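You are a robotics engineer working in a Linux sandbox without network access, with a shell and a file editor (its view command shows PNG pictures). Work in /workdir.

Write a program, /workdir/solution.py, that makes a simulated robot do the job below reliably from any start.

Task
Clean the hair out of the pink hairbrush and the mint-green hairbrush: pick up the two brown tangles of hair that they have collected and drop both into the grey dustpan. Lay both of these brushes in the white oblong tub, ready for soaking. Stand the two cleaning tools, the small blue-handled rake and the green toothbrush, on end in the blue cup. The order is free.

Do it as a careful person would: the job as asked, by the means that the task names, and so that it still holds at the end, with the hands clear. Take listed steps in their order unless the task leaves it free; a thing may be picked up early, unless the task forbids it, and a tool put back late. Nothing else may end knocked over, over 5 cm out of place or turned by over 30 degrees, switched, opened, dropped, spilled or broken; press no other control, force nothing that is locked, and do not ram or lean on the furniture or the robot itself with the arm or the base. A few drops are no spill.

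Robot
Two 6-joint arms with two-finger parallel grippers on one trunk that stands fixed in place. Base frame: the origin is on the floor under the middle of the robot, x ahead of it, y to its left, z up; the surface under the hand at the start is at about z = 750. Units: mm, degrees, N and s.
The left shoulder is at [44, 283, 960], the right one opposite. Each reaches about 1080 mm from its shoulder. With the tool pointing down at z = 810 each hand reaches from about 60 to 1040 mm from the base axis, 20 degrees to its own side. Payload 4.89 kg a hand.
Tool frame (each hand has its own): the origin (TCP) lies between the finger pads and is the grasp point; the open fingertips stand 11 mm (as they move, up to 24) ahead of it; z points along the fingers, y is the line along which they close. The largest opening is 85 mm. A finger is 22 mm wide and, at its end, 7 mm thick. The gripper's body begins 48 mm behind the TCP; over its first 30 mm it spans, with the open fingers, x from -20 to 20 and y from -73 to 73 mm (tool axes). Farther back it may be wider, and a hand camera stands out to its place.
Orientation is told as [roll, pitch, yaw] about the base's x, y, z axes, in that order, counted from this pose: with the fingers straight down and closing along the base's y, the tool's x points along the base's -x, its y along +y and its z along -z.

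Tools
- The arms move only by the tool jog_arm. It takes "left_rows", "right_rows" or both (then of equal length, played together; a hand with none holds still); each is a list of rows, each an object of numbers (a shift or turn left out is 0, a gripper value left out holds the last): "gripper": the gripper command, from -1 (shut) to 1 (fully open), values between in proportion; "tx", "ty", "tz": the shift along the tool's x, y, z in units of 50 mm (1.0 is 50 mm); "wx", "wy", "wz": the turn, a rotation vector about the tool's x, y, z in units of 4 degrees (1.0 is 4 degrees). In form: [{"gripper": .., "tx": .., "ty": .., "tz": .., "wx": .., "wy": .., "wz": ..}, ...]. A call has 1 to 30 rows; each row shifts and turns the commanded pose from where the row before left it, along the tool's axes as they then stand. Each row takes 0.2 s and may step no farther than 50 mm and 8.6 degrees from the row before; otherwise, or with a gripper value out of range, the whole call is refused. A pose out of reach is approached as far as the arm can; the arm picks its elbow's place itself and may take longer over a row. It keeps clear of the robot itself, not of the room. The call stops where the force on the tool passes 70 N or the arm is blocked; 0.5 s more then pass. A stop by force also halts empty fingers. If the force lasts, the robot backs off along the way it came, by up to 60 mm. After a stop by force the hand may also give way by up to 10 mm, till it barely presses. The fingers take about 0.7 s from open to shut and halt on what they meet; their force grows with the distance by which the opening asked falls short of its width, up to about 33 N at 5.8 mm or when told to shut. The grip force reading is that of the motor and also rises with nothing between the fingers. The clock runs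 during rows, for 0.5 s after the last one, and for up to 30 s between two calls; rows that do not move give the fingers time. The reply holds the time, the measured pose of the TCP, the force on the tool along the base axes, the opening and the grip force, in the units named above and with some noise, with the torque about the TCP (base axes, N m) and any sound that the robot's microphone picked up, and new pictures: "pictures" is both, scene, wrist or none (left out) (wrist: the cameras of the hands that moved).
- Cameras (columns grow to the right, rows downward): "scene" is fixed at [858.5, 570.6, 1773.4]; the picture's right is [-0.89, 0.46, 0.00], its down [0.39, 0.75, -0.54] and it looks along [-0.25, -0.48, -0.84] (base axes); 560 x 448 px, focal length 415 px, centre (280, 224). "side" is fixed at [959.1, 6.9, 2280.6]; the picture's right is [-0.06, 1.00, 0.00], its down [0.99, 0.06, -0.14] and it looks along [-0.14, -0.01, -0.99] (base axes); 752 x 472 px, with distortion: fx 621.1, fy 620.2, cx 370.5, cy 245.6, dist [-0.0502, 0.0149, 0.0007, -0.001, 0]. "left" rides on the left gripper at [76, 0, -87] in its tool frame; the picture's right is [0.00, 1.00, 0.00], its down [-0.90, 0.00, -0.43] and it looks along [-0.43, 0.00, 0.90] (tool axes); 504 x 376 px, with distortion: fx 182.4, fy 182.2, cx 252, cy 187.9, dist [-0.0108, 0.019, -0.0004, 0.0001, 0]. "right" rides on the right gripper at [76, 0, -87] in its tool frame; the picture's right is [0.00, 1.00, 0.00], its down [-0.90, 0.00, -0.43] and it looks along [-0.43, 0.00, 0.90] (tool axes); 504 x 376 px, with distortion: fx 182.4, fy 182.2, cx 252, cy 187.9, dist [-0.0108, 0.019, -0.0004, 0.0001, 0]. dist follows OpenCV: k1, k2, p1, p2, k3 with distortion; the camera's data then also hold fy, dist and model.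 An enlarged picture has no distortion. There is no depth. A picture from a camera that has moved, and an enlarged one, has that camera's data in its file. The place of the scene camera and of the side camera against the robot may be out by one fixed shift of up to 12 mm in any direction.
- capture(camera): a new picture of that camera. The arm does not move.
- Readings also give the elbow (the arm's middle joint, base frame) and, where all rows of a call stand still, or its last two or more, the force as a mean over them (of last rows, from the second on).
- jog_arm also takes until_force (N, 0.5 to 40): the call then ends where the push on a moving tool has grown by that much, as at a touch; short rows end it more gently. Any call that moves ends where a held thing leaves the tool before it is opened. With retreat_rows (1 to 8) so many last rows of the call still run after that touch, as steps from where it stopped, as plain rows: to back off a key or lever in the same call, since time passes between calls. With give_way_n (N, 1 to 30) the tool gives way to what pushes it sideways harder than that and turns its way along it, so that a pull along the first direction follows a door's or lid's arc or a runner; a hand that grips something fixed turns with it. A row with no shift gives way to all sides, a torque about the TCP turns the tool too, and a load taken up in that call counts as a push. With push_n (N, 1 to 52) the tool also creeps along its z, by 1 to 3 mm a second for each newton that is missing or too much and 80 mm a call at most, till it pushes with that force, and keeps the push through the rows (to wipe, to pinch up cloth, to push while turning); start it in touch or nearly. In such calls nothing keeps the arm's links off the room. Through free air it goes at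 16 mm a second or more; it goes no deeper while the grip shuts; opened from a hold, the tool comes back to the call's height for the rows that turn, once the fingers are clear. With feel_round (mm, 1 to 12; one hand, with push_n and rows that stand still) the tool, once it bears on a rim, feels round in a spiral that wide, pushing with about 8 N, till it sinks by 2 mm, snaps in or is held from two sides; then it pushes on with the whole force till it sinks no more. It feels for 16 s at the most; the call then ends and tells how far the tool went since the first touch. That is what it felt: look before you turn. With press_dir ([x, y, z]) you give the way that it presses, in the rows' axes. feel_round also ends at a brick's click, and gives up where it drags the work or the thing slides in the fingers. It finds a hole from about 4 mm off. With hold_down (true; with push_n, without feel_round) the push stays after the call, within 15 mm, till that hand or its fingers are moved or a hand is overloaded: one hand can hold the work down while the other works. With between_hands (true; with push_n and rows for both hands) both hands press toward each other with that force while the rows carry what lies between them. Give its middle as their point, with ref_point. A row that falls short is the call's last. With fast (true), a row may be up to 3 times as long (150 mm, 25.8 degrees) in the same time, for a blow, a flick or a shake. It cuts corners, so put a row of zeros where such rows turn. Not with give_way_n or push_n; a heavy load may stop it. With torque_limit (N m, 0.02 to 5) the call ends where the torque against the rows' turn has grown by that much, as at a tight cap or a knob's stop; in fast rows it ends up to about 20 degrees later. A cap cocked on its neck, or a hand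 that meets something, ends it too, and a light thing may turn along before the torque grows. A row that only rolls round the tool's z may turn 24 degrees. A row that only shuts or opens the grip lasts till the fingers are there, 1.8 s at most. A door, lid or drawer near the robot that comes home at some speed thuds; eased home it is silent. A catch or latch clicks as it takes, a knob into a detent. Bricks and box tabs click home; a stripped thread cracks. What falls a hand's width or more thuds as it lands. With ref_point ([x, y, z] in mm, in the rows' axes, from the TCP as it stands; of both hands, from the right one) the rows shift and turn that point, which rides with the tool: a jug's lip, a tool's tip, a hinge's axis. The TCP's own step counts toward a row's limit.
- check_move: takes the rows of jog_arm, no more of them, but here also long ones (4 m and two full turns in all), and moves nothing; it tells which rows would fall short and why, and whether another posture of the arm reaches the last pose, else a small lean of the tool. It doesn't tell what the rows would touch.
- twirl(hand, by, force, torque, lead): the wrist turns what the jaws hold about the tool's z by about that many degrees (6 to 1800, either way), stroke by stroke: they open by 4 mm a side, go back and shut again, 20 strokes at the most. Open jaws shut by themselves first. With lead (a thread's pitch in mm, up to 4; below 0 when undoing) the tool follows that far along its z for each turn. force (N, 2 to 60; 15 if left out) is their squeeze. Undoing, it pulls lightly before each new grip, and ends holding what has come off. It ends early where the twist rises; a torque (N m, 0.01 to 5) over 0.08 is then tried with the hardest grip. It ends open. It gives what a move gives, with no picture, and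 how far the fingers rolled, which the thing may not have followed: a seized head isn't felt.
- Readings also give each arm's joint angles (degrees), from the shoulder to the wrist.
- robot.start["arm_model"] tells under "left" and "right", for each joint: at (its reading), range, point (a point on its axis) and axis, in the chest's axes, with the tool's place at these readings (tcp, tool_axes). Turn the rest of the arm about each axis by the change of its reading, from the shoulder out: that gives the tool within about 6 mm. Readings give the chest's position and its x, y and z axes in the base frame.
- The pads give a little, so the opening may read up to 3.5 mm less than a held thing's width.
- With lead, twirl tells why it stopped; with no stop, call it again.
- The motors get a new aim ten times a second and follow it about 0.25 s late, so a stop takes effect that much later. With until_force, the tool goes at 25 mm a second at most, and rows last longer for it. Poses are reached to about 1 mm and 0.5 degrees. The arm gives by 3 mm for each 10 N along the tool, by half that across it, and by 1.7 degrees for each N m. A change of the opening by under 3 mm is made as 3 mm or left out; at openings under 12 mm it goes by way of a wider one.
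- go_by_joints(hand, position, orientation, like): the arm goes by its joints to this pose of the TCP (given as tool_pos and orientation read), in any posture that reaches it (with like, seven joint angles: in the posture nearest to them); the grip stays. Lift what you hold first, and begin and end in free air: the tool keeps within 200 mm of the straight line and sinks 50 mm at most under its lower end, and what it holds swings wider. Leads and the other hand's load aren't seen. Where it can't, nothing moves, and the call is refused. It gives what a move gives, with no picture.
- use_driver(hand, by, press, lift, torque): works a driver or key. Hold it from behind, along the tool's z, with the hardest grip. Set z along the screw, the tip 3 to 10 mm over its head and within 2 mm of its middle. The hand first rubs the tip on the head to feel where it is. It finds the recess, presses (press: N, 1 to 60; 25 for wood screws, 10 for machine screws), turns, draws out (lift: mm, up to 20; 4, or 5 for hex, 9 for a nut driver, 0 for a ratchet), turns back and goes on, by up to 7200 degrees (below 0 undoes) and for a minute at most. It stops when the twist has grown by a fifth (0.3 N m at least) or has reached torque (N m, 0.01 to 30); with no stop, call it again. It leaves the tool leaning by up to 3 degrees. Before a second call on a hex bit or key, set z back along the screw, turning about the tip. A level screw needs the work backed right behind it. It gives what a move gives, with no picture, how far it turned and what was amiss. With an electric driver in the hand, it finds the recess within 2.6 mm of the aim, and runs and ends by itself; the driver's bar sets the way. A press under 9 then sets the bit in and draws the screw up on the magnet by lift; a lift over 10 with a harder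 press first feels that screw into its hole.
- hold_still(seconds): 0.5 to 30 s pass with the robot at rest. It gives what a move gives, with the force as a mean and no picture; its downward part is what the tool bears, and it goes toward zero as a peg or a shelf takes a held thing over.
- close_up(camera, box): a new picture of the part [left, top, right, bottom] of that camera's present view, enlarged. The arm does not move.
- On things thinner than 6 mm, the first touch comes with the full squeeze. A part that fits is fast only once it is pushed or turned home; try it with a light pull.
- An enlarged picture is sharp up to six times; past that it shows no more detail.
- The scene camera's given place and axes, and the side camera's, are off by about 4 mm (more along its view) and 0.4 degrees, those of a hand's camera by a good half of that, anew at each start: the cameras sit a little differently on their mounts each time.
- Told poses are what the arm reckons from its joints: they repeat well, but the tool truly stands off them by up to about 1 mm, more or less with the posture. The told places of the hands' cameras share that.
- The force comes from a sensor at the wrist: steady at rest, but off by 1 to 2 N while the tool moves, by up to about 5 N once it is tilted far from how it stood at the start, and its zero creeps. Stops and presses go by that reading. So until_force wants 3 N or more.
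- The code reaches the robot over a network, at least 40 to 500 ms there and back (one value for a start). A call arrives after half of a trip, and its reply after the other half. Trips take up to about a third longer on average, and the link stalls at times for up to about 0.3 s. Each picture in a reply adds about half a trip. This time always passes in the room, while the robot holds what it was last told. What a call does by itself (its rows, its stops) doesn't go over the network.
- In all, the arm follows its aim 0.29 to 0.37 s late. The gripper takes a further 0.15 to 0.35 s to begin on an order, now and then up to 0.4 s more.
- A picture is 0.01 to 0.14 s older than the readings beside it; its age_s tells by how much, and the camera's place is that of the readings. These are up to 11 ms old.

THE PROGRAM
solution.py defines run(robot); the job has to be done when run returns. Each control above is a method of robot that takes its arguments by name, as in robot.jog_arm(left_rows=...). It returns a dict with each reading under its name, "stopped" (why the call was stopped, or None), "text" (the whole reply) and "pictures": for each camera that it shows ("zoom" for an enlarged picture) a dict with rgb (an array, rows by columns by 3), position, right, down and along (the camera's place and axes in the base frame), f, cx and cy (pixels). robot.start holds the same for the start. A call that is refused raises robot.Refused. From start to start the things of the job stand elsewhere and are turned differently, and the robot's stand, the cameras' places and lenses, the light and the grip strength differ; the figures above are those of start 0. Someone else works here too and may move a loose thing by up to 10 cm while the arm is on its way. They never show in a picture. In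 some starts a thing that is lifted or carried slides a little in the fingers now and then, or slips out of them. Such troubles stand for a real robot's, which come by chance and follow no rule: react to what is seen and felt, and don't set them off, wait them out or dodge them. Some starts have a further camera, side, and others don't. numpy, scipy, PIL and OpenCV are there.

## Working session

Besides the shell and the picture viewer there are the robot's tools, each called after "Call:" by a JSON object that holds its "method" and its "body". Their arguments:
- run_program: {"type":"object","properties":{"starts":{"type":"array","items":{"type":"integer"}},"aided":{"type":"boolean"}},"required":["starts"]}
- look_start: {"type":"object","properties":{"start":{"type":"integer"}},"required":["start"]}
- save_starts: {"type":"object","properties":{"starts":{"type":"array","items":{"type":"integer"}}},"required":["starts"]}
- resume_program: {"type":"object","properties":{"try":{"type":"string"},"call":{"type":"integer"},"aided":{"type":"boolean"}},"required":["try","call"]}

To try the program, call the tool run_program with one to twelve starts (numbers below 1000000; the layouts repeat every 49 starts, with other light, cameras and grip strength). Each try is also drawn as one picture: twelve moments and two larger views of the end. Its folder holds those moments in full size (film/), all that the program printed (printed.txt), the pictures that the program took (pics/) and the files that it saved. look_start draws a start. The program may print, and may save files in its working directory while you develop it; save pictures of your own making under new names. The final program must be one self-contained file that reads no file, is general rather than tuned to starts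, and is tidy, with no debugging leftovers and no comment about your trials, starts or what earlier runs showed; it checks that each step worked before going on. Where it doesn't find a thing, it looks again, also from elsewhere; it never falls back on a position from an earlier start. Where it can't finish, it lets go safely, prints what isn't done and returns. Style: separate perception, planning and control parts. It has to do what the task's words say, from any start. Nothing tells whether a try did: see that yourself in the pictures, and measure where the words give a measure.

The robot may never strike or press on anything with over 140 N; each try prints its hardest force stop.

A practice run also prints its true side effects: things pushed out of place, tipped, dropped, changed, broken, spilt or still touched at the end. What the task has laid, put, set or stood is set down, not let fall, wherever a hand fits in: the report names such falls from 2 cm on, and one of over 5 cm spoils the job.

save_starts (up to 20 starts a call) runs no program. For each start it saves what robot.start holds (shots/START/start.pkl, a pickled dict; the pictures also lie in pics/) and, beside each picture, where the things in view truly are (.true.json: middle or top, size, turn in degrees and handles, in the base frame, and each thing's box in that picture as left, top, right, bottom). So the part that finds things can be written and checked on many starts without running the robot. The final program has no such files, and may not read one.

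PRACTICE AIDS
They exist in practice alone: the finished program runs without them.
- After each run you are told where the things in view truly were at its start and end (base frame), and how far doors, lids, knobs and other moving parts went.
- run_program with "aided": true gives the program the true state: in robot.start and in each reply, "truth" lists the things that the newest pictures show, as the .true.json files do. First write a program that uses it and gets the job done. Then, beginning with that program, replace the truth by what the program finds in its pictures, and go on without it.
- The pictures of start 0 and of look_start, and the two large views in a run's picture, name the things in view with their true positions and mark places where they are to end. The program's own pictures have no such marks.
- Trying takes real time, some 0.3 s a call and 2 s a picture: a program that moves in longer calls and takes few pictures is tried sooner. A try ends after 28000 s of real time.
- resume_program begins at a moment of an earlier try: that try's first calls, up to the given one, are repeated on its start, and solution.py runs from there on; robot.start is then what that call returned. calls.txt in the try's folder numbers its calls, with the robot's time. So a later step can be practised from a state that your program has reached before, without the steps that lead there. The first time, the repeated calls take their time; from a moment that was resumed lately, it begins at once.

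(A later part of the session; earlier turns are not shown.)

```bash
cd /workdir && cat src/c_planning.py
```

```text
# =============================================================================
# Planning
# =============================================================================

Posture = namedtuple("Posture", "tool elbow wrist knuckle sideways strain")


class Arm:
    """Closed-form kinematics, elbow up. A state is the TCP's x, y, z and the wrist's pitch, roll and spin."""

    def __init__(self, model, chest):
        points, sideways = np.array(model["point"]), np.array(model["axis"][1])
        self.base = points[0] + chest
        self.upper = np.linalg.norm(np.cross(points[3] - points[1], sideways))
        self.fore = np.linalg.norm(np.cross(points[4] - points[3], sideways))
        self.link, self.hand = np.abs(np.array(model["axis"][5:]) @ (model["tcp"] - points[5]))
        self.offset = (points[5] - points[0]) @ sideways
        self.ranges = np.array(model["range"]) + (4, -4)

    def bearing(self, points, offset=0.0):
        x, y = np.moveaxis(points[..., :2] - self.base[:2], -1, 0)
        return np.degrees(np.arctan2(y, x) - np.arcsin(np.clip(offset / np.hypot(x, y), -1, 1)))

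    def state_of(self, tools):
        heading = self.bearing(tools[..., :3, 3] - self.hand * tools[..., :3, 2], self.offset)
        wrist = turn("z", -heading) @ tools @ DOWN
        angles = [np.arctan2(wrist[..., 0, 2], wrist[..., 2, 2]), np.arcsin(-wrist[..., 1, 2].clip(-1, 1)),
                  np.arctan2(wrist[..., 1, 0], wrist[..., 1, 1])]
        return np.concatenate([tools[..., :3, 3], np.degrees(np.stack(angles, axis=-1))], axis=-1)

    def posture(self, states, least_bend=12.0):
        """The tool's pose and the arm's joints for each state; the strain is infinite out of reach."""
        point, (pitch, roll, spin) = states[..., :3], np.moveaxis(states[..., 3:], -1, 0)
        heading = turn("z", self.bearing(point, self.offset + self.hand * np.sin(np.radians(roll))))
        link = heading @ turn("y", pitch)
        tool = moved(link @ turn("x", roll) @ turn("z", spin) @ DOWN, point)
        knuckle = point - self.hand * tool[..., :3, 2]
        ahead, sideways = heading[..., :3, 0], heading[..., :3, 1] * self.offset
        wrist = knuckle - self.link * link[..., :3, 0] - sideways
        out, rise = np.sum((wrist - self.base) * ahead, axis=-1), wrist[..., 2] - self.base[2]
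        cosine = (out ** 2 + rise ** 2 - self.upper ** 2 - self.fore ** 2) / (2 * self.upper * self.fore)
        bend = np.arccos(cosine.clip(-1, 1))
        lean = np.arctan2(out, rise) - np.arctan2(self.fore * np.sin(bend), self.upper + self.fore * np.cos(bend))
        elbow = self.base + self.upper * (np.sin(lean)[..., None] * ahead + np.cos(lean)[..., None] * UP)
        lean, bend = np.degrees(lean), np.degrees(bend)
        allowed = (bend > least_bend) & (bend < 150) & (np.abs(roll) < 72) & (out > 120)
        for joint, angle in ((1, lean), (4, lean + bend - pitch), (6, spin)):
            allowed &= (angle > self.ranges[joint, 0]) & (angle < self.ranges[joint, 1])
        strain = 12 * ramp(bend, 40, 12) + np.abs(spin) / 25 + np.abs(roll) / 15
        return Posture(tool, elbow, wrist, knuckle, sideways, np.where(allowed, strain, np.inf))

    def link_spheres(self, posture):
        """Centres and radii of spheres that fill the arm from the shoulder to the last joint."""
        _, elbow, wrist, knuckle, sideways, _ = posture
        links = ((self.base + sideways, elbow + sideways, 8, 58), (elbow, wrist, 10, 44),
                 (wrist - 0.1 * sideways, wrist + sideways, 5, 42), (wrist + sideways, knuckle, 4, 48))
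        centres = np.concatenate([np.linspace(a, b, count, axis=-2) for a, b, count, _ in links], axis=-2)
        return centres, np.concatenate([np.full(count, radius) for _, _, count, radius in links])


# The gripper's base, the wrist, the camera and the connector, as spheres in the tool frame.
HAND_BODY = np.array([(0, 0, z, 42) for z in range(-112, -270, -30)] + [(50, 0, -100, 12), (-52, 0, -140, 30)]
                     + [(x, y, z, 14) for x in (74, 92) for y in (-9, 9) for z in (-92, -110)], float)

FOOTPRINTS = {TUB: [(-135, 135, -76, 76, TUB_HEIGHT)], DUSTPAN: [(-43, 172, -123, 123, 55)]}
ROBOT_BOXES = [(-150, 170, -560, 560, 60), (-80, 60, -50, 50, 1200)]
PARKED = {"left": moved(DOWN, (400, 640, 1170)), "right": moved(DOWN, (400, -640, 1170))}
PARKED_BOXES = {"left": [(-50, 480, 480, 850, 750)], "right": [(-50, 480, -850, -480, 750)]}
SURVEY_POSES = {hand: [moved(turn("y", pitch) @ DOWN, (x, y, 1223)) for x, pitch in ((470, 1), (760, -14))]
                for hand, y in (("left", 300), ("right", -230))}
TANGLE_OPENING = 54.0
FLOORS = {TUB: TUB_FLOOR, DUSTPAN: PAN_FLOOR}
CUP_BERTH = "the room that a tool in the cup may lean into"


def boxes_at(pose, boxes):
    """Boxes as pairs of the frame at their middle and their half sizes."""
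    return [(pose @ shift((x0 + x1) / 2, (y0 + y1) / 2, top / 2), np.array([x1 - x0, y1 - y0, top]) / 2)
            for x0, x1, y0, y1, top in boxes]


def skin(name):
    """Points spread over a rod's underside and top."""
    return np.vstack([lattice(np.linspace(x0, x1, int((x1 - x0) / 10) + 2), (y0, 0, y1), (2, top))
                      for x0, x1, y0, y1, top in BOXES[name]])


def distance_to(boxes, centres, radii=0.0, enough=40.0):
    """For each row of spheres, its least distance to the boxes, up to `enough`."""
    radii = np.broadcast_to(radii, centres.shape[:-1])
    least = np.full(radii.shape, enough)
    for pose, half in boxes:
        extent = np.abs(pose[:3, :3]) @ half + enough
        near = np.abs(centres[..., 0] - pose[0, 3]) - radii < extent[0]
        near &= np.abs(centres[..., 1] - pose[1, 3]) - radii < extent[1]
        if near.any():
            beyond = np.abs((centres[near] - pose[:3, 3]) @ pose[:3, :3]) - half
            distance = np.linalg.norm(np.maximum(beyond, 0), axis=1) + np.minimum(beyond.max(axis=1), 0)
            least[near] = np.minimum(least[near], distance - radii[near])
    return least.min(axis=-1)


def tips_at(orientations, points, opening):
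    """Tool poses whose shut fingers reach down to the points, and no corner of the open ones lower."""
    lean_x, lean_y = orientations[..., 2, 0], orientations[..., 2, 1]
    corner = -np.sign(lean_x) * 11 * ramp(np.abs(lean_x), 0.1, 0.7)
    tools = moved(orientations, points - fingertip(10) * orientations[..., :3, 2]
                  - corner[..., None] * orientations[..., :3, 0] * (1, 1, 0))
    return moved(tools, (11 * np.abs(lean_x) + (opening / 2 + 7) * np.abs(lean_y))[..., None] * UP)


def approach(tools, rise, back):
    """For each tool pose the way to it: a pose to look from, one close above it, and itself."""
    jaw = tools[..., :3, 1]
    above = moved(tools, rise * unit(UP - jaw * jaw[..., 2:]))
    return np.stack([moved(above, back * unit(UP - 2 * tools[..., :3, 2])), above, tools], axis=-3)


def grasp_opening(name):
    return ROD[name].width + 22


def release_opening(name):
    return ROD[name].width + (11 if name in BRUSHES else 26)


def rod_grasps(name, for_cup):
    """Tool poses in a rod's own frame, with the fingertips down on the table, and their costs."""
    if for_cup:
        pitch, roll, spin = lattice((-28, -35, -45), [0], [180]).T
    else:
        pitch, roll, spin = lattice(range(-40, 41, 10), (0, -5, 5) if name in BRUSHES else [0], (0, 180)).T
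    orientations = turn("x", roll) @ turn("y", pitch) @ turn("z", spin) @ DOWN
    tips = np.array([ROD[name].grip, 0, 0.3 if name in BRUSHES else -0.7])
    handle_unseen = (spin == 180) == (name in BRUSHES)
    return tips_at(orientations, tips, grasp_opening(name)), 0.5 * np.abs(pitch) + 3 * np.abs(roll) + 8 * handle_unseen


Way = namedtuple("Way", "hand look above touch cost")
Goal = namedtuple("Goal", "vessel poses costs rise back")


class Planner:
    """Chooses hands, grasps, releases and paths that are in reach and keep clear of the scene."""

    def __init__(self, start, scene):
        self.arms = {hand: Arm(start["arm_model"][hand], start["chest position"]) for hand in HANDS}
        self.scene = scene

    # ---- collisions

    def obstacles(self, hand, without=()):
        scene = self.scene
        boxes = boxes_at(flat(0, 0), ROBOT_BOXES + PARKED_BOXES[other_hand(hand)])
        if scene.counter is not None:
            boxes += boxes_at(scene.counter, [(COUNTER_BACK, COUNTER_BACK + 400, -2000, 2000, 2000)])
        for name, pose in scene.poses.items():
            if name not in without:
                boxes += boxes_at(pose, BOXES[name])
        if CUP in scene.poses:
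            for angle in range(45, 360, 45):
                boxes += boxes_at(scene.poses[CUP] @ turn("z", angle), BOXES[CUP])
            for name, pose in scene.standing.items():
                length = 2 * ROD[name].half_length
                if CUP_BERTH not in without:
                    boxes += boxes_at(scene.poses[CUP], [(*(0.45 * length * np.array([-1, 1, -1, 1])), length)])
                elif pose is not None:
                    boxes += boxes_at(pose, [(-length / 2, length / 2 - CUP_HEIGHT, -15, 15, 12)])
        if TANGLE not in without:
            for (x, y, z), _ in scene.tangles:
                boxes += boxes_at(flat(x, y), [(-16, 16, -16, 16, 1.5 * (z - TABLE))])
        return boxes

    def clearance(self, hand, posture, opening, boxes, load=None):
        """The room to spare round the arm, the hand and its load (points in the tool frame)."""
        fingers = gripper_spheres(opening)
        centres, radii = self.arms[hand].link_spheres(posture)
        centres = np.concatenate([centres, carry(posture.tool, HAND_BODY[:, :3])], axis=-2)
        radii = np.concatenate([radii + 10, HAND_BODY[:, 3] + 8])
        room = np.minimum(distance_to(boxes, centres, radii), np.min(centres[..., 2] - radii, axis=-1) - TABLE - 12)
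        room = np.minimum(room, distance_to(boxes, carry(posture.tool, fingers[:, :3]), fingers[:, 3] + 3))
        return room if load is None else np.minimum(room, distance_to(boxes, carry(posture.tool, load)))

    def _strain(self, hand, ways):
        arm = self.arms[hand]
        states = arm.state_of(ways)
        unbroken = np.ptp(states[..., 5], axis=-1) < 90
        return np.where(unbroken, arm.posture(states).strain.max(axis=-1), np.inf)

    def _crowding(self, hand, ways, opening, boxes, load=None):
        arm = self.arms[hand]
        states = arm.state_of(ways)
        states = np.concatenate(list(np.linspace(states[:, :-1], states[:, 1:], 3, endpoint=False)) + [states[:, -1:]], 1)
        room = self.clearance(hand, arm.posture(states), opening, boxes, load).min(axis=-1)
        return np.where(room > 0, 12 * ramp(room, 8, 0), np.inf)

    def _best(self, hands, ways, costs, opening, without, load=None):
        """The cheapest of the ways that one of the hands can go, or None."""
        best = None
        for hand in hands:
            totals = costs + self._strain(hand, ways)
            order = np.argsort(totals)[:np.isfinite(totals).sum()]
            boxes = self.obstacles(hand, without)
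            for first in range(0, len(order), 24):
                batch = order[first:first + 24]
                if best and totals[batch[0]] >= best.cost - 4:
                    break
                checked = totals[batch] + self._crowding(hand, ways[batch], opening, boxes, load)
                if checked.min() < (best.cost if best else np.inf):
                    best = Way(hand, *ways[batch[np.argmin(checked)], :3], checked.min())
        return best

    # ---- free moves

    def path(self, hand, start, end, opening, load=None, without=()):
        """Tool poses from one free pose to another, as low as the things between allow; or None."""
        arm, boxes = self.arms[hand], self.obstacles(hand, without)
        ends = arm.state_of(np.array([start, end]))
        ends[:, 5] = ends[:, 5].clip(*(arm.ranges[6] * 0.999))
        spare = self.clearance(hand, arm.posture(ends), opening, boxes, load) - 2
        inward = np.pad(unit(arm.base[:2] - ends[:, :2]), ((0, 0), (0, 4)))
        detours = lattice(range(0, 361, 30), (0, 40, 120, 240))
        for lift, draw in sorted(detours.tolist(), key=lambda detour: detour[0] + 1.5 * detour[1]):
            vias = ends + draw * inward * (np.linalg.norm(ends[:, :3] - arm.base, axis=1, keepdims=True) > 650)
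            vias[:, 2] = np.maximum(vias[:, 2], ends[:, 2].min() + lift)
            states = np.vstack([self._line(a, b) for a, b in zip([ends[0], *vias], [*vias, ends[1]])] + [ends[1:]])
            posture = arm.posture(states, least_bend=5.0)
            wanted = np.minimum(spare[0] + 0.1 * gap(posture.tool, start), spare[1] + 0.1 * gap(posture.tool, end))
            if (np.isfinite(posture.strain).all()
                    and np.all(self.clearance(hand, posture, opening, boxes, load) > np.minimum(wanted, 22))):
                return posture.tool
        return None

    @staticmethod
    def _line(a, b):
        count = int(np.ceil(max(np.linalg.norm(b[:3] - a[:3]) / 15, np.linalg.norm(b[3:] - a[3:]) / 4)))
        return np.linspace(a, b, count, endpoint=False)

    def viewpoint(self, point, hands=HANDS, distance=210.0):
        """A way whose poses are all one from which the hand's camera sees the point well."""
        options = []
        for hand in hands:
            tilt, extra = lattice(range(0, 51, 10), (0, 70, 140)).T
            tools = turn("z", self.arms[hand].bearing(point)) @ turn("y", -tilt) @ DOWN
            tools = moved(tools, point - (distance + extra)[:, None] * tools[:, :3, 2] - 40 * tools[:, :3, 0])
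            options.append(self._best([hand], approach(tools, 0, 0), 0.5 * tilt + 0.1 * extra, 85, ()))
        return cheapest(options)

    # ---- tangles

    def pinch(self, tangle, retry=0, hands=HANDS, like=None):
        """The way to pinch a tangle right above what it rests on; each retry aims a little differently."""
        heading, point, spins = 0.0, np.r_[tangle.point[:2], TABLE + FLOORS.get(tangle.support, 0) + 0.5], range(0, 360, 15)
        upright = False
        if tangle.support in BRUSHES:
            brush = self.scene.poses[tangle.support]
            heading, upright = yaw_of(brush), tangle.support == MINT
            point = point + (-3 - retry % 3) * brush[:3, 0] + (BRISTLE_HEIGHT - 2.5 - retry % 2) * UP
        if upright:
            # Hair that stands in the bristles is prised loose by fingers that shut across the brush.
            spins = [side + spin for side in (0, 180) for spin in (-20, -10, 0)]
        spin, pitch, roll = lattice(spins, range(-30, 31, 5), (0, -6, 6, -12, 12)).T
        orientations = turn("z", heading + spin) @ turn("y", pitch) @ turn("x", roll) @ DOWN
        costs = 0.7 * np.abs(pitch) + 1.5 * np.abs(roll) + unlike(orientations, like)
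        if tangle.support in BRUSHES:
            costs += 10 * (1 - np.cos(np.radians(spin))) + 15 * np.abs(np.sin(np.radians(spin + 10 * upright)))
            costs[np.abs(pitch) > 15] = np.inf
            tools = moved(orientations, point - fingertip(10) * orientations[:, :3, 2])
        else:
            costs[np.abs(roll) > 0] = np.inf
            tools = tips_at(orientations, point, TANGLE_OPENING)
        without = (TANGLE, tangle.support) if tangle.support in BRUSHES else (TANGLE,)
        return self._best(hands, approach(tools, 40, 55), costs, TANGLE_OPENING, without)

    def drop(self, hand, like=None):
        """The way to let a tangle go just above a free part of the dustpan's floor."""
        points = carry(self.scene.poses[DUSTPAN], lattice([45], (-45, 0, 45), [PAN_FLOOR + 20]))
        taken = sum(100 * ramp(np.linalg.norm(points - tangle.point, axis=1), 90, 20) for tangle in self.scene.tangles)
        which, spin, pitch = lattice(range(3), range(0, 360, 15), (0, -15, 15)).T
        which = which.astype(int)
        tools = tips_at(turn("z", spin) @ turn("y", pitch) @ DOWN, points[which], TANGLE_OPENING)
        costs = (taken + np.array([0, 20, 0]))[which] + 0.5 * np.abs(pitch) + unlike(tools, like)
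        return self._best([hand], approach(tools, 70, 70), costs, TANGLE_OPENING, (TANGLE,))

    # ---- brushes and tools

    def goal(self, name):
        return self._tub_goal(name) if name in BRUSHES else self._cup_goal(name)

    def _tub_goal(self, name):
        """Poses along either side of the tub, rolled so that the hand leans away from the wall."""
        side, offset, roll, yaw = lattice((-1, 1), (33, 37, 27), (10, 15, 20, 26), (0, 180)).T
        axis = ROD[name].height
        poses = (self.scene.poses[TUB] @ flat(0, side * offset, 0 * side, TUB_FLOOR + axis + 2 + 0.4 * roll)
                 @ turn("x", side * roll) @ turn("z", yaw) @ shift(0, 0, -axis))
        return Goal(TUB, poses, 0.3 * roll + 0.8 * np.abs(offset - 33), 95, 50)

    def _cup_goal(self, name):
        """Upright poses on the cup's floor, on the side that a tool already there leaves free."""
        foot = spot(self.scene.poses[CUP], 0, 0, CUP_FLOOR + 3)
        for other in self.scene.standing.values():
            if other is not None:
                foot = foot + 13 * unit(other[:3, 0] * (1, 1, 0)) + 8 * UP
        heading, lean = lattice(range(0, 360, 10), (0, 6, -6)).T
        poses = (shift(foot) @ turn("z", heading) @ turn("y", 90 - lean)
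                 @ shift(-ROD[name].half_length, 0, -ROD[name].height))
        return Goal(CUP, poses, np.abs(lean), 135 if self.scene.standing else 115, 80)

    @staticmethod
    def table_goal(pose):
        return Goal(None, moved(pose, 2 * UP)[None], np.zeros(1), 40, 55)

    def release(self, name, hand, held, goal, like=None):
        """The way to bring a rod, held at this pose in the tool frame, to one of the goal's poses."""
        tools = goal.poses @ inverse(held)
        ways = approach(tools, goal.rise, goal.back)
        costs = goal.costs + unlike(tools, like)
        without = (name, TANGLE, CUP_BERTH) if goal.vessel == CUP else (name, TANGLE)
        if goal.vessel:
            ways, costs = self._looking_past_load(ways, costs, goal.vessel)
        return self._best([hand], ways, costs, release_opening(name), without, carry(held, skin(name)))

    @staticmethod
    def _looking_past_load(ways, costs, vessel):
        """The ways, each with several first poses from which the vessel is seen beside the load."""
        above = ways[:, 1]
        if vessel == CUP:
            looks = [(above @ shift(0, aside, -40) @ turn("y", 22), 0) for aside in (50, -50)]
        else:
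            uphill = above[:, :3, 1] * np.sign(above[:, 2:3, 1])
            looks = [(moved(ways[:, 0], aside * uphill), cost) for aside, cost in ((100, 0), (50, 15), (0, 30))]
        return (np.concatenate([np.concatenate([look[:, None], ways[:, 1:]], axis=1) for look, _ in looks]),
                np.concatenate([costs + cost for _, cost in looks]))

    def _grasps(self, name, pose, hand, for_cup, like=None):
        """All the ways to grasp a lying rod with this hand, cheapest first."""
        grasps, costs = rod_grasps(name, for_cup)
        ways = approach(pose @ grasps, 25, 80)
        costs = costs + self._strain(hand, ways) + unlike(ways[:, 2], like)
        usable = np.isfinite(costs)
        if usable.any():
            costs[usable] += self._crowding(hand, ways[usable], grasp_opening(name), self.obstacles(hand, (name, TANGLE)))
        return [Way(hand, *ways[i], costs[i]) for i in np.argsort(costs) if np.isfinite(costs[i])]

    def _transfer(self, name, pose, grasps, goal):
        """The first of the grasps from which the rod can be brought to the goal, or None."""
        for grasp in grasps[:8]:
            release = self.release(name, grasp.hand, inverse(grasp.touch) @ pose, goal)
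            if release:
                return grasp._replace(cost=grasp.cost + release.cost)
        return None

    def grasp(self, name, goal, hands=HANDS, like=None, pose=None):
        """The way to grasp a rod so that the same hand can bring it to the goal, or None."""
        pose = self.scene.poses[name] if pose is None else pose
        return cheapest(self._transfer(name, pose, self._grasps(name, pose, hand, goal.vessel == CUP, like), goal)
                        for hand in hands)

    def free_places(self, name):
        """Level poses for a rod on the open counter, with a cost for the nearness of other things."""
        poses = flat(*lattice(range(300, 951, 40), range(-280, 401, 40), range(0, 360, 30)).T)
        points = carry(poses, lattice(np.linspace(-1, 1, 9) * ROD[name].half_length, [0], [10]))
        boxes = [box for other, pose in self.scene.poses.items() if other != name
                 for box in boxes_at(pose, BOXES[other] + FOOTPRINTS.get(other, []))]
        boxes += [box for (x, y, _), _ in self.scene.tangles for box in boxes_at(flat(x, y), [(-20, 20, -20, 20, 20)])]
        room = distance_to(boxes, points, enough=110.0)
        seam = np.abs((spot(poses, ROD[name].grip, 0, 0) - self.scene.counter[:3, 3]) @ self.scene.counter[:3, 0])
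        usable = self.scene.on_counter(points, 60).all(axis=1) & (room > 45) & (seam > 30)
        return poses[usable], 20 * ramp(room[usable], 110, 45)

    def relay(self, name, goal):
        """A place to lay a rod that can't go to its goal in one grasp, and from which it can; or None."""
        pose = self.scene.poses[name]
        grasps = {hand: self._grasps(name, pose, hand, False) for hand in HANDS}
        places, costs = self.free_places(name)
        costs = costs + gap(places, pose) / 60 + twist(places, pose) / 30
        first, last = np.full((2, len(places)), np.inf)
        regrasps, regrasp_costs = rod_grasps(name, goal.vessel == CUP)
        for hand in HANDS:
            for grasp in grasps[hand][:2]:
                ways = approach(places @ inverse(pose) @ grasp.touch, 40, 55)
                first = np.minimum(first, grasp.cost + self._strain(hand, ways))
            for regrasp in regrasps[np.argsort(regrasp_costs)[:3]]:
                onward = self._strain(hand, approach(goal.poses @ regrasp, goal.rise, goal.back)).min()
                last = np.minimum(last, onward + self._strain(hand, approach(places @ regrasp, 25, 80)))
        costs = costs + first + last
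        for index in np.argsort(costs)[:min(120, np.isfinite(costs).sum())]:
            stop = self.table_goal(places[index])
            if (any(self._transfer(name, pose, grasps[hand][:2], stop) for hand in HANDS)
                    and self.grasp(name, goal, pose=places[index])):
                return stop
        return None

    def drag(self, name, hands=HANDS, like=None):
        """The way to press shut fingertips on a rod that is out of reach, and the pull that draws it nearer."""
        pose = self.scene.poses[name]
        tops = [(-50, 0, 13), (-65, 0, 13), (-82, 0, 13), (60, 0, 27), (85, 0, 27)] if name in BRUSHES else [(10, 0, 10)]
        points = carry(pose, tops)
        options = []
        for hand in hands:
            bearing = self.arms[hand].bearing(pose[:3, 3])
            which, tilt, spin = lattice(range(len(tops)), range(0, 56, 5), (0, -90, 90, -160, 160)).T
            orientations = turn("z", bearing) @ turn("y", -tilt) @ turn("z", spin) @ DOWN
            lowest = -np.clip(orientations[:, 2, :2] / 0.25, -1, 1) * (11, 7)
            tips = np.einsum("nij,nj->ni", orientations[:, :3, :3], np.c_[lowest, np.full(len(lowest), fingertip(0))])
            tools = moved(orientations, points[which.astype(int)] - tips)
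            costs = 3 * which + 0.4 * tilt + unlike(tools, like)
            for pull, pull_cost in self._pulls(name, hand)[:3]:
                ways = np.concatenate([approach(tools, 20, 85), moved(tools, pull)[:, None]], axis=1)
                way = self._best([hand], ways, costs + pull_cost, 0, (name,))
                if way:
                    options.append((way, pull))
        return min(options, key=lambda option: option[0].cost, default=(None, None))

    def _pulls(self, name, hand):
        """Level pulls toward the robot along which a rod meets nothing, cheapest first."""
        pose = self.scene.poses[name]
        heading, length = lattice(range(120, 241, 15), (130, 100, 70, 45)).T
        pulls = turn("z", heading)[:, :3, 0] * length[:, None]
        swept = np.concatenate([carry(pose, skin(name)) + share * pulls[:, None] for share in (0.3, 0.65, 1)], axis=1)
        room = distance_to(self.obstacles(hand, (name, TANGLE)), swept)
        gain = pulls @ unit(self.arms[hand].base - pose[:3, 3])
        costs = 25 * ramp(room, 40, 5) - 0.2 * gain
        return [(pulls[i], costs[i]) for i in np.argsort(costs) if room[i] > 5]


def other_hand(hand):
    return HANDS[hand == "left"]


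def cheapest(ways):
    return min((way for way in ways if way), key=lambda way: way.cost, default=None)


def unlike(tools, like):
    """A cost that makes a second plan keep to the tool's orientation of the first."""
    return 0.0 if like is None else np.minimum(twist(tools, like), 40)
```

```bash
cd /workdir && cat src/d_control.py; cat dev/build.sh; ls dev; cat dev/tail*
```

```text
# =============================================================================
# Control
# =============================================================================

class Setback(Exception):
    """A step didn't work; the scene has to be looked at again."""


class Hands:
    """The robot's calls, in terms of poses."""

    def __init__(self, robot):
        self.robot = robot
        self.reading = robot.start

    def tool(self, hand):
        pose = shift(self.reading[hand + "_tool_pos"])
        pose[:3, :3] = Rotation.from_euler("xyz", self.reading[hand + "_orientation"], degrees=True).as_matrix()
        return pose @ DOWN

    def opening(self, hand):
        return self.reading[hand + "_gripper_width"]

    def _jog(self, hand, rows, **options):
        for first in range(0, len(rows), 30):
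            self.reading = self.robot.jog_arm(**{hand + "_rows": rows[first:first + 30]}, **options)
            if self.reading["stopped"]:
                break
        return self.reading["stopped"]

    def follow(self, hand, poses, step=46.0, opening=None, **options):
        """Move through the poses in even rows of at most `step` mm; return why it stopped, if it did."""
        poses = np.concatenate([self.tool(hand)[None], poses])
        effort = np.maximum(gap(poses[1:], poses[:-1]) / step, twist(poses[1:], poses[:-1]) / 8.0)
        effort = np.r_[0, np.cumsum(effort + 1e-6)]
        marks = np.linspace(0, effort[-1], int(np.ceil(effort[-1])) + 1)
        points = np.column_stack([np.interp(marks, effort, column) for column in poses[:, :3, 3].T])
        turns = Slerp(effort, Rotation.from_matrix(poses[:, :3, :3]))(marks)
        shifts = turns[:-1].inv().apply(np.diff(points, axis=0)) / 50
        spins = (turns[:-1].inv() * turns[1:]).as_rotvec(degrees=True) / 4
        rows = [dict(zip(("tx", "ty", "tz", "wx", "wy", "wz"), row)) for row in np.hstack([shifts, spins]).tolist()]
        if opening is not None:
            rows[0]["gripper"] = self._command(opening)
        return self._jog(hand, rows, **options)

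    def set_opening(self, hand, opening):
        self._jog(hand, [{"gripper": self._command(opening)}])
        return self.opening(hand)

    @staticmethod
    def _command(opening):
        return float(np.clip(opening / 42.5 - 1, -1, 1))

    def look(self, hand, box=None):
        """The view of a hand's camera: all of it, or a part enlarged."""
        if box is None:
            picture = self.robot.capture(camera=hand)["pictures"][hand]
        else:
            picture = self.robot.close_up(camera=hand, box=[int(side) for side in box])["pictures"]["zoom"]
        return View(picture, self.tool(hand), self.opening(hand))

    def look_past_fingers(self, hand):
        rows, columns = self.robot.start["pictures"][hand]["rgb"].shape[:2]
        return self.look(hand, (0.22 * columns, 0, 0.78 * columns, 0.56 * rows))

    def look_closely(self, hand, view, point, radius):
        """An enlargement of the part of the hand's present view round a point."""
        size = np.array(view.rays.shape[1::-1])
        half = np.clip(radius * view.focal[0] / ((point - view.position) @ view.axes[2]) / size[1], 0.085, 0.4) * size
        middle = np.clip(view.project(point), half, size - half)
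        return self.look(hand, (*(middle - half), *(middle + half)))


class Job:
    """The steps of the job, each with its checks."""

    ROUNDS = 4

    def __init__(self, robot):
        self.hands = Hands(robot)
        self.scene = Scene()
        self.planner = Planner(robot.start, self.scene)
        self.failures = Counter()
        self.troubles = (Setback, robot.Refused)
        self.load = None

    def run(self):
        """Work through what a survey shows to be undone, until one shows nothing; return what is left."""
        for _ in range(self.ROUNDS):
            self.attempt("survey", self.survey)
            steps = [name for name in self.undone() if self.failures[name] < 6]
            if not steps:
                break
            for name in steps:
                if not self.attempt(name, self.clear_hair if name == TANGLE else lambda: self.put_away(name)):
                    break
        for hand in HANDS:
            self.attempt("parking", lambda: self.park(hand))
        return self.undone()

    def undone(self):
        scene = self.scene
        hair = [TANGLE] if scene.loose_tangles() or len(scene.tangles) < TANGLES else []
        return hair + [name for name in RODS if not scene.is_home(name)]

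    def attempt(self, name, step):
        try:
            step()
            return True
        except self.troubles as trouble:
            print(f"{name}: {trouble}")
            self.failures[name] += 1
            self.let_go_safely()
            return False

    # ---- moving

    def travel(self, hand, pose, opening=None, without=()):
        """Go through free air, with whatever the hand holds."""
        load = carry(self.load.pose, skin(self.load.name)) if self.holds_rod(hand) else None
        width = max(self.hands.opening(hand), opening or 0)
        path = self.planner.path(hand, self.hands.tool(hand), pose, width, load, without)
        if path is None:
            raise Setback("no free path")
        self.move(hand, path, opening=opening)
        if gap(self.hands.tool(hand), pose) > 15:
            raise Setback("the arm fell short")

    def move(self, hand, poses, **options):
        stopped = self.hands.follow(hand, poses, **options)
        if stopped:
            raise Setback(stopped)

    def feel(self, hand, pose, step=4.0):
        """Move slowly to a pose, stopping at a touch; return by how much the hand stays short of it."""
        self.hands.follow(hand, [pose], step=step, until_force=4.0)
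        return gap(self.hands.tool(hand), pose)

    def park(self, hand):
        if gap(self.hands.tool(hand), PARKED[hand]) > 20:
            self.travel(hand, PARKED[hand], 85)

    def go_to_look(self, way, opening=None):
        self.park(other_hand(way.hand))
        self.travel(way.hand, way.look, opening)
        return self.hands.look(way.hand)

    def home_in(self, what, plan, update, opening=None):
        """Go to a way's first pose, look and plan again, until the plan holds still."""
        way = plan(None)
        for _ in range(4):
            if way is None:
                raise Setback(f"no way to {what}")
            update(way.hand, self.go_to_look(way, opening))
            tool, way = self.hands.tool(way.hand), plan(way)
            if way and gap(way.look, tool) < 25 and twist(way.look, tool) < 25:
                return way
        raise Setback(f"the way to {what} keeps changing")

    def descend(self, way, opening=None):
        """From a way's first pose down to its last; return by how much the hand stays short."""
        self.move(way.hand, [way.look, way.above], step=20, opening=opening)
        self.hands.look(way.hand)
        return self.feel(way.hand, way.touch)

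    def withdraw(self, way, opening=None):
        if opening is None:
            self.move(way.hand, [way.above, way.look], step=15)
        else:
            self.move(way.hand, [way.above], step=20)
            self.move(way.hand, [way.look], step=20, opening=opening)

    # ---- looking

    def survey(self):
        views = []
        for hand in sorted(HANDS, key=lambda each: self.hands.tool(each)[2, 3]):
            for pose in sorted(SURVEY_POSES[hand], key=lambda each: gap(each, self.hands.tool(hand))):
                self.travel(hand, pose, 85)
                views.append(self.hands.look_past_fingers(hand))
        self.scene.survey(views)

    def refind(self, name, view):
        if not self.scene.find([view], name, near=self.scene.poses[name]):
            raise Setback(f"the {name} is no longer where it was")

    def need(self, *names):
        for name in names:
            if name not in self.scene.poses:
                raise Setback(f"the {name} was not found")

    # ---- hair

    def clear_hair(self):
        self.need(DUSTPAN)
        if not self.scene.loose_tangles():
            raise Setback("a tangle was not found")
        for _ in range(8):
            if not self.scene.loose_tangles():
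                return
            tangle = self.scene.loose_tangles()[0]
            if tangle.support in BRUSHES and not self.planner.pinch(tangle):
                self.draw_nearer(tangle.support)
            else:
                self.drop_in_dustpan(self.pinch(tangle))

    def pinch(self, tangle):
        def update(hand, view):
            nonlocal tangle
            if tangle.support in BRUSHES:
                self.refind(tangle.support, view)
            seen = self.scene.find_tangles([view], near=tangle.point)
            if not seen:
                raise Setback("the tangle is no longer where it was")
            tangle = min(seen, key=lambda each: np.linalg.norm(each.point - tangle.point))

        def plan(last):
            if last:
                return self.planner.pinch(tangle, self.failures[TANGLE], [last.hand], last.touch)
            return self.planner.pinch(tangle, self.failures[TANGLE], [hand for hand in HANDS if self.planner.drop(hand)])

        way = self.home_in("pinch the tangle", plan, update, 85)
        if self.descend(way, TANGLE_OPENING) > 8:
            raise Setback("something is in the fingers' way")
        width = self.hands.set_opening(way.hand, 0)
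        if width > 6:
            self.hands.set_opening(way.hand, TANGLE_OPENING)
            raise Setback("the fingers met more than hair")
        self.load = Load(way.hand, TANGLE, None)
        self.withdraw(way)
        view = self.hands.look(way.hand)
        if tangle.support in BRUSHES and not self.scene.still_lies(view, tangle.support):
            self.descend(way)
            self.hands.set_opening(way.hand, TANGLE_OPENING)
            raise Setback("the brush came up with the hair")
        if self.hands.opening(way.hand) < 0.3 and not hair_at(view, spot(way.look, 0, 0, fingertip(0))):
            raise Setback("there is no hair in the fingers")
        self.scene.tangles = [each for each in self.scene.tangles if each is not tangle]
        return way.hand

    def drop_in_dustpan(self, hand):
        way = self.home_in("reach the dustpan", lambda last: self.planner.drop(hand, last and last.touch),
                           lambda _, view: self.refind(DUSTPAN, view))
        self.move(hand, [way.look, way.above, way.touch], step=25)
        self.hands.set_opening(hand, TANGLE_OPENING)
        self.load = None
        self.withdraw(way)
        before = len(self.scene.tangles)
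        self.scene.find_tangles([self.hands.look(hand)], near=way.touch[:3, 3], radius=60)
        if len(self.scene.tangles) <= before:
            raise Setback("the tangle is not seen in the dustpan")

    # ---- brushes and tools

    def put_away(self, name):
        self.need(name, TUB if name in BRUSHES else CUP)
        for _ in range(5):
            if self.scene.is_home(name):
                return
            goal = self.planner.goal(name)
            if not self.planner.grasp(name, goal):
                goal = self.planner.relay(name, goal)
            if goal:
                self.pick_up(name, goal)
                self.put_down(goal)
            else:
                self.draw_nearer(name)
        raise Setback("it doesn't get to its place")

    def draw_nearer(self, name):
        pull = None

        def plan(last):
            nonlocal pull
            way, pull = self.planner.drag(name, [last.hand], last.touch) if last else self.planner.drag(name)
            return way

        way = self.home_in(f"reach the {name}", plan, lambda _, view: self.refind(name, view), 85)
        before = self.scene.poses[name]
        self.descend(way._replace(touch=moved(way.touch, -6 * UP)), 0)
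        tool = self.hands.tool(way.hand)
        self.hands.follow(way.hand, [moved(tool, pull)], step=8, push_n=6, press_dir=(-tool[2, :3]).tolist())
        self.move(way.hand, [moved(way.above, pull), moved(way.look, pull)], step=20)
        self.hands.set_opening(way.hand, 85)
        view = self.hands.look(way.hand)
        self.scene.poses[name] = moved(before, pull / 2)
        self.refind(name, view)
        self.scene.tangles = [tangle for tangle in self.scene.tangles if tangle.support != name]
        self.scene.find_tangles([view], near=self.scene.poses[name][:3, 3])
        if gap(self.scene.poses[name], before) < 15:
            raise Setback(f"the {name} didn't come along")

    def pick_up(self, name, goal):
        def plan(last):
            return self.planner.grasp(name, goal, [last.hand], last.touch) if last else self.planner.grasp(name, goal)

        def update(hand, view):
            self.refind(name, view)
            if name == RAKE:
                self.refind(name, self.hands.look_closely(hand, view, spot(self.scene.poses[name], -21, 0, 6), 95))

        way = self.home_in(f"grasp the {name}", plan, update, 85)
        if self.descend(way, grasp_opening(name)) > 6:
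            raise Setback("something is in the fingers' way")
        self.hands.set_opening(way.hand, 0)
        self.load = Load(way.hand, name, inverse(self.hands.tool(way.hand)) @ self.scene.poses.pop(name))
        self.check_grip()
        self.hands.look(way.hand)
        self.withdraw(way)
        self.check_grip()

    def holds_rod(self, hand):
        return self.load is not None and self.load.hand == hand and self.load.name != TANGLE

    def check_grip(self):
        if self.hands.opening(self.load.hand) < 2.5:
            raise Setback("it is not in the fingers")

    def put_down(self, goal):
        hand, name, _ = self.load

        def update(_, view):
            nonlocal goal
            self.check_grip()
            fit_in_hand(view, name, self.hands.tool(hand), self.load.pose)
            if goal.vessel:
                self.refind(goal.vessel, view.without(name, self.hands.tool(hand) @ self.load.pose))
                goal = self.planner.goal(name)

        way = self.home_in(f"put the {name} down",
                           lambda last: self.planner.release(name, hand, self.load.pose, goal, last and last.touch),
                           update)
        if self.descend(way) > 14:
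            raise Setback("it touched too early")
        self.check_grip()
        self.hands.look(hand)
        laid = self.hands.tool(hand) @ self.load.pose
        self.hands.set_opening(hand, release_opening(name))
        self.load = None
        if goal.vessel == CUP:
            self.leave_cup(name, way)
        else:
            self.scene.poses[name] = flat(*laid[:2, 3], yaw_of(laid))
            self.withdraw(way, 85)
            self.refind(name, self.hands.look(hand))

    def leave_cup(self, name, way):
        """Back out from beside a tool that now stands in the cup, and see how it leans."""
        self.scene.standing[name] = None
        back = self.hands.tool(way.hand) @ shift(0, 0, -110)
        self.move(way.hand, [back], step=15)
        rim = spot(self.scene.poses[CUP], 0, 0, CUP_HEIGHT)
        viewpoint = self.planner.viewpoint(rim, [way.hand])
        if viewpoint is None:
            raise Setback("no way to look into the cup")
        view = self.hands.look_closely(way.hand, self.go_to_look(viewpoint, 85), rim, 110)
        self.refind(CUP, view)
        self.scene.standing[name] = standing_pose(view, name, self.scene.poses[CUP])
        if self.scene.standing[name] is None:
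            raise Setback("it is not seen in the cup")

    def let_go_safely(self):
        """After a setback: lift the hands off the work and lay down what one of them still holds."""
        try:
            for hand in HANDS:
                tool = self.hands.tool(hand)
                if tool[2, 3] < TABLE + 110:
                    self.hands.follow(hand, approach(tool, 50, 50)[1::-1], step=20)
            if self.load and self.holds_rod(self.load.hand):
                self.check_grip()
                places, costs = self.planner.free_places(self.load.name)
                costs = costs + gap(places, self.hands.tool(self.load.hand)) / 30
                self.put_down(Goal(None, moved(places, 2 * UP), costs, 40, 55))
        except self.troubles as trouble:
            print(f"letting go: {trouble}")
        self.load = None


Load = namedtuple("Load", "hand name pose")


def run(robot):
    undone = Job(robot).run()
    print("Not done: " + ", ".join(undone) if undone else "The job is done.")
#!/bin/bash
cd /workdir; cat src/[a-z]_*.py > solution.py
for f in "$@"; do cat dev/$f.py >> solution.py; done
python3 -c "import ast;ast.parse(open('solution.py').read())"; date
build.sh
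common.py
ed.py
exp1.py
keys.py
lg.sh
lib0.py
mkexp.py
sh.py
t2.py
t3.py
t_plan.py
t_survey.py
tail.py


# ---------------- development harness ----------------
import pickle, time, sys, traceback
_N={PINK:PINK,MINT:MINT,RAKE:'brush-cleaning rake',TOOTHBRUSH:'old toothbrush',TUB:'soaking tub',DUSTPAN:'dustpan',CUP:'plastic cup'}
_L=[];_S=[];_T={};_J=[None];_t0=time.time()
def _log(*a):
    j=_J[0]; _L.append('%6.1f %4.0f '%(j.hands.reading['t'] if j else 0,time.time()-_t0)+' '.join(str(x) for x in a))
_print=print
def print(*a): _log('PRINT',*a); _print(str(a[0])[:160])
def _stack(): return '/'.join(f.name for f in traceback.extract_stack() if f.name in('survey','pinch','drop_in_dustpan','draw_nearer','pick_up','put_down','leave_cup','let_go_safely','home_in','park','feel','withdraw','descend','search','inspect'))
def _short(t): return (t.get('centre',t.get('top')),t.get('yaw'),t.get('tilt'))
class _Spy:
    def __init__(s,r): s._r=r; s.start=r.start; s.Refused=r.Refused; s.n=0
    def __getattr__(s,name):
        def call(**kw):
            r=getattr(s._r,name)(**kw); s.n+=1; j=_J[0]
            if name in('capture','close_up'):
                p=dict(list(r['pictures'].values())[0]);h=kw['camera']
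                p.update(cam=h,truth=r.get('truth'),tag=_stack(),call=s.n,load=tuple(j.load) if j.load else None,poses=dict(j.scene.poses),counter=j.scene.counter)
                if h in HANDS: p.update(tool=j.hands.tool(h),opening=j.hands.opening(h))
                p['rgb']=np.asarray(p['rgb'],np.uint8); _S.append(p)
                _log('#%d'%s.n,name,h,p['tag'],'shot',len(_S)-1)
                for t in r.get('truth') or []:
                    o=_T.get(t['name'])
                    if 'top' in t and o: t=dict(t,centre=t['top'][:2]+[787.])
                    if o and np.abs(np.subtract(_short(o)[0],_short(t)[0]))[:2 if 'tub' in t['name'] else 3].max()>2: _log('      TRUTH',t['name'],_short(t))
                    _T[t['name']]=t
            else:
                h='left' if 'left_rows' in kw else 'right'; rows=kw.get(h+'_rows',[])
                _log('#%d'%s.n,name[:3],h[0],len(rows),_stack(),r[h+'_tool_pos'],[round(x) for x in r[h+'_orientation']],'w',r[h+'_gripper_width'],'F',r[h+'_wrist_force'],r['stopped'] or '',*[(k,v) for k,v in r.items() if 'sound' in k or 'heard' in k or 'micro' in k])
            return r
        return call
def _err(name,pose):
    t=_T.get(_N[name])
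    if not t: return ''
    c=_short(t)[0]; d=inverse(flat(c[0],c[1],0 if name==CUP else t['yaw']+180*(name==TOOTHBRUSH)))@pose; per={TUB:180,CUP:1e-9}.get(name,360)
    return 'err %.1f %.1f %.1f'%(d[0,3],d[1,3],(yaw_of(d)+per/2)%per-per/2)
_locate=locate
def locate(views,name,*a,**k):
    pose,score=_locate(views,name,*a,**k); _log('      locate',name,pose[:3,3].round(),round(yaw_of(pose)),'score %.2f'%score,_err(name,pose)); return pose,score
_fih=fit_in_hand
def fit_in_hand(view,name,tool,held,*a):
    pose,score=_fih(view,name,tool,held,*a); d=inverse(held)@pose; t=_T.get(_N[name])
    e='' if not t else ('true mid in assumed frame',(spot(inverse(tool@held),t['centre'])-[0,0,t['size'][2]/2]).round(1),'in fitted',(spot(inverse(tool@pose),t['centre'])-[0,0,t['size'][2]/2]).round(1))
    _log('      inhand',name,d[:3,3].round(1),'pitch %.1f'%np.degrees(np.arctan2(d[0,2],d[0,0])),'score %.2f'%score,*e); return pose,score
_ft=Scene.find_tangles
def _ft2(s,*a,**k):
    f=_ft(s,*a,**k); _log('      tangles',[(t.point.round().tolist(),*t[1:]) for t in f],'true',[_T[n]['centre'] for n in _T if 'tangle' in n]); return f
Scene.find_tangles=_ft2
_ji=Job.__init__
def _ji2(s,r): _ji(s,r); _J[0]=s
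Job.__init__=_ji2
_run=run
def run(robot):
    try: _run(_Spy(robot))
    except BaseException: _log(traceback.format_exc()); raise
    finally:
        open('log.txt','w').write('\n'.join(_L)+'\n'); pickle.dump(_S,open('shots.pkl','wb'))
_sl=Scene.still_lies
def _sl2(s,v,n):
    r=_sl(s,v,n); _log('      still_lies',n,r); return r
Scene.still_lies=_sl2
```

```bash
cd /workdir && dev/build.sh tail && cat dev/lg.sh dev/sh.py dev/ed.py dev/t_plan.py dev/t_survey.py dev/common.py
```

```text
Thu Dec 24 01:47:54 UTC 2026
#!/bin/bash
# usage: lg.sh run from to
awk -v a=$2 -v b=$3 '$1>=a && $1<=b' /workdir/runs/$1/log.txt | grep -v " survey \|/park\|survey/" | sed -E 's/^ *([0-9.]+) +[0-9]+ +/\1 /; s/hairbrush//; s/the commanded pose is now the measured one//; s/ jog / /; s/, / /g; s/\/home_in//' | cut -c1-${4:-190}
#!/usr/bin/env python3
# sh.py cols run:i,j,k ...
import sys;sys.path.insert(0,'/workdir/dev')
from common import *
ims=[]
for a in sys.argv[2:]:
    r,ix=a.split(':');S=pickle.load(open(f'/workdir/runs/{r}/shots.pkl','rb'))
    for i in ix.split(','):
        im=np.ascontiguousarray(S[int(i)]['rgb']).astype(np.float32); im=np.clip(255*(im/np.percentile(im,99.5))**0.75,0,255).astype(np.uint8)
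        cv2.putText(im,f'{r} {i}',(4,14),0,0.5,(255,255,0),1); ims.append(im)
if os.path.exists('/workdir/viz/s.png'): os.remove('/workdir/viz/s.png')
sheet(ims,int(sys.argv[1]),'/workdir/viz/s.png',min(1,1600/(504*int(sys.argv[1]))))
import glob
def rep(a,b,n=1):
    hits=[f for f in glob.glob('/workdir/src/*.py') if a in open(f).read()]
    assert len(hits)==1,(hits,a)
    s=open(hits[0]).read(); assert s.count(a)==n,(s.count(a),a)
    open(hits[0],'w').write(s.replace(a,b))
def between(a,z,b):
    hits=[f for f in glob.glob('/workdir/src/*.py') if a in open(f).read()]
    assert len(hits)==1,(hits,a)
    s=open(hits[0]).read(); assert s.count(a)==1,a
    i=s.index(a); j=s.index(z,i+len(a)) if z else len(s)
    open(hits[0],'w').write(s[:i]+b+s[j:])
from common import *
import time,sys
m=src()
def scene_of(s):
    st,tr=load(s); sc=m.Scene()
    for n,k in NAMES.items():
        c=tr[k].get('centre',tr[k].get('top')); sc.poses[n]=m.flat(c[0],c[1],tr[k]['yaw']+180*(n=='toothbrush'))
    sc.counter,score=m.locate_counter([m.View(st['pictures'][c]) for c in('left','right','side')])
    sc.tangles=[m.Tangle(np.array(tr['round hair tangle']['centre']),m.PINK),m.Tangle(np.array(tr['long hair tangle']['centre']),m.MINT)]
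    return st,sc
def d(w): return 'None' if w is None else '%s t%d c%d'%(w.hand[0],np.degrees(np.arccos(-w.touch[2,2].clip(-1,1))).round(),w.cost)
if __name__=='__main__':
  for s in map(int,sys.argv[1:]) if sys.argv[1:] else range(35):
    st,sc=scene_of(s); P=m.Planner(st,sc); o=[]; t0=time.time()
    for t in sc.tangles:
        w=P.pinch(t,0); o.append('T '+d(w)+('' if w else ' drag '+d(P.drag(t.support)[0])))
    sc.tangles=[]
    for n in m.RODS:
        g=P.goal(n); w=P.grasp(n,g); x=n[:4]+' '
        if not w:
            r=P.relay(n,g)
            if r: x+='relay '+d(P.grasp(n,r))+' '; sc.poses[n]=m.moved(r.poses[0],-2*m.UP); w=P.grasp(n,g)
            else: x+='DRAG '+d(P.drag(n)[0])+' '
        if w:
            held=m.inverse(w.touch)@sc.poses[n]; rel=P.release(n,w.hand,held,g); x+=d(w)+'>'+d(rel)[2:]
            del sc.poses[n]
            if P.path(w.hand,w.look,rel.look,20,m.carry(held,m.skin(n))) is None: x+=' NOPATH'
            if n in m.BRUSHES: q=rel.touch@held; sc.poses[n]=m.flat(*q[:2,3],m.yaw_of(q))
            else: sc.standing[n]=None
        else: del sc.poses[n]
        o.append(x)
    print(s,int(sc.counter[0,3]),int(m.yaw_of(sc.counter)),' | '.join(o),'%.0fs'%(time.time()-t0),flush=True)
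from common import *
import time,sys
m=src('a','b')
for s in range(12):
    S=pickle.load(open(f'../runs/005_start{s}/shots.pkl','rb'));tr=load(s)[1]
    t0=time.time();V=[m.View(p) for p in S];o=[]
    for n,k in NAMES.items():
        fits=sorted([m.settle(V,n,p) for p in m.sweep(V,n,*m.WORK_AREA)],key=lambda f:-f[1])
        o.append('%s %4.1f %4.1f %4.1f %.2f/%.2f'%(n[:4],*err(m,n,fits[0][0],tr[k]),fits[0][1],fits[1][1] if len(fits)>1 else 0))
    print(s,' | '.join(o),'%.1fs'%(time.time()-t0))
import pickle, json, glob, numpy as np, cv2, os
def load(s):
    st=pickle.load(open(f'/workdir/shots/{s}/start.pkl','rb'))
    tr={}
    for f in sorted(glob.glob(f'/workdir/shots/{s}/pics/*.true.json')):
        for t in json.load(open(f))['things']: tr.setdefault(t['name'],t)
    return st,tr
def sheet(ims,cols,path,scale=1):
    h=max(i.shape[0] for i in ims); w=max(i.shape[1] for i in ims)
    rows=(len(ims)+cols-1)//cols
    o=np.zeros((rows*h,cols*w,3),np.uint8)
    for k,i in enumerate(ims):
        if i.ndim==2: i=np.dstack([i]*3)
        o[k//cols*h:k//cols*h+i.shape[0],k%cols*w:k%cols*w+i.shape[1]]=i
    if scale!=1: o=cv2.resize(o,None,fx=scale,fy=scale,interpolation=cv2.INTER_AREA if scale<1 else cv2.INTER_CUBIC)
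    cv2.imwrite(path,o[...,::-1])
def proj(p,X):
    d=np.asarray(X,float)-p['position']; z=d@p['along']
    return np.stack([p['cx']+p['f']*(d@p['right'])/z,p['cy']+p['f']*(d@p['down'])/z],-1)
def rect(p,c,yaw,z,L,W,res):
    a=np.radians(yaw); u,v=np.meshgrid(np.arange(-L,L+1e-6,res),np.arange(W,-W-1e-6,-res))
    X=np.dstack([c[0]+u*np.cos(a)-v*np.sin(a),c[1]+u*np.sin(a)+v*np.cos(a),np.full(u.shape,z)])
    m=(proj(p,X)-0.5).astype(np.float32)
    im=p['rgb'].astype(np.float32); im=im/np.median(im.reshape(-1,3)/(im.mean(2).reshape(-1,1)+1e-3),0)
    ok=cv2.remap(np.ones(im.shape[:2],np.float32),m,None,cv2.INTER_LINEAR)
    return cv2.remap(im,m,None,cv2.INTER_CUBIC),ok
def grid(im,L,W,res,step=10):
    im=np.clip(im,0,255).astype(np.uint8).copy()
    for x in range(-L//step*step,L+1,step):
        for y in range(-W//step*step,W+1,step):
            cv2.circle(im,(int(round((x+L)/res)),int(round((W-y)/res))),2 if x%50==0 and y%50==0 else 0,(255,255,0) if (x or y) else (255,0,0),-1)
    return im
NAMES={'pink hairbrush':'pink hairbrush','mint hairbrush':'mint hairbrush','rake':'brush-cleaning rake','toothbrush':'old toothbrush','tub':'soaking tub','dustpan':'dustpan','cup':'plastic cup'}
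def src(*parts):
    import types
    m=types.ModuleType('sol')
    code=''.join(open(f).read() for f in sorted(glob.glob('/workdir/src/*.py')) if not parts or os.path.basename(f)[0] in parts)
    open('/tmp/sol_cat.py','w').write(code)
    exec(compile(code,'/tmp/sol_cat.py','exec'),m.__dict__); return m
def err(m,n,pose,t):
    c=t.get('centre',t.get('top')); d=(m.inverse(m.flat(c[0],c[1],t['yaw'] if n!='cup' else 0))@pose)
    per={'tub':180,'cup':1e-9}.get(n,360)
    return d[0,3],d[1,3],(m.yaw_of(d)+per/2)%per-per/2
```

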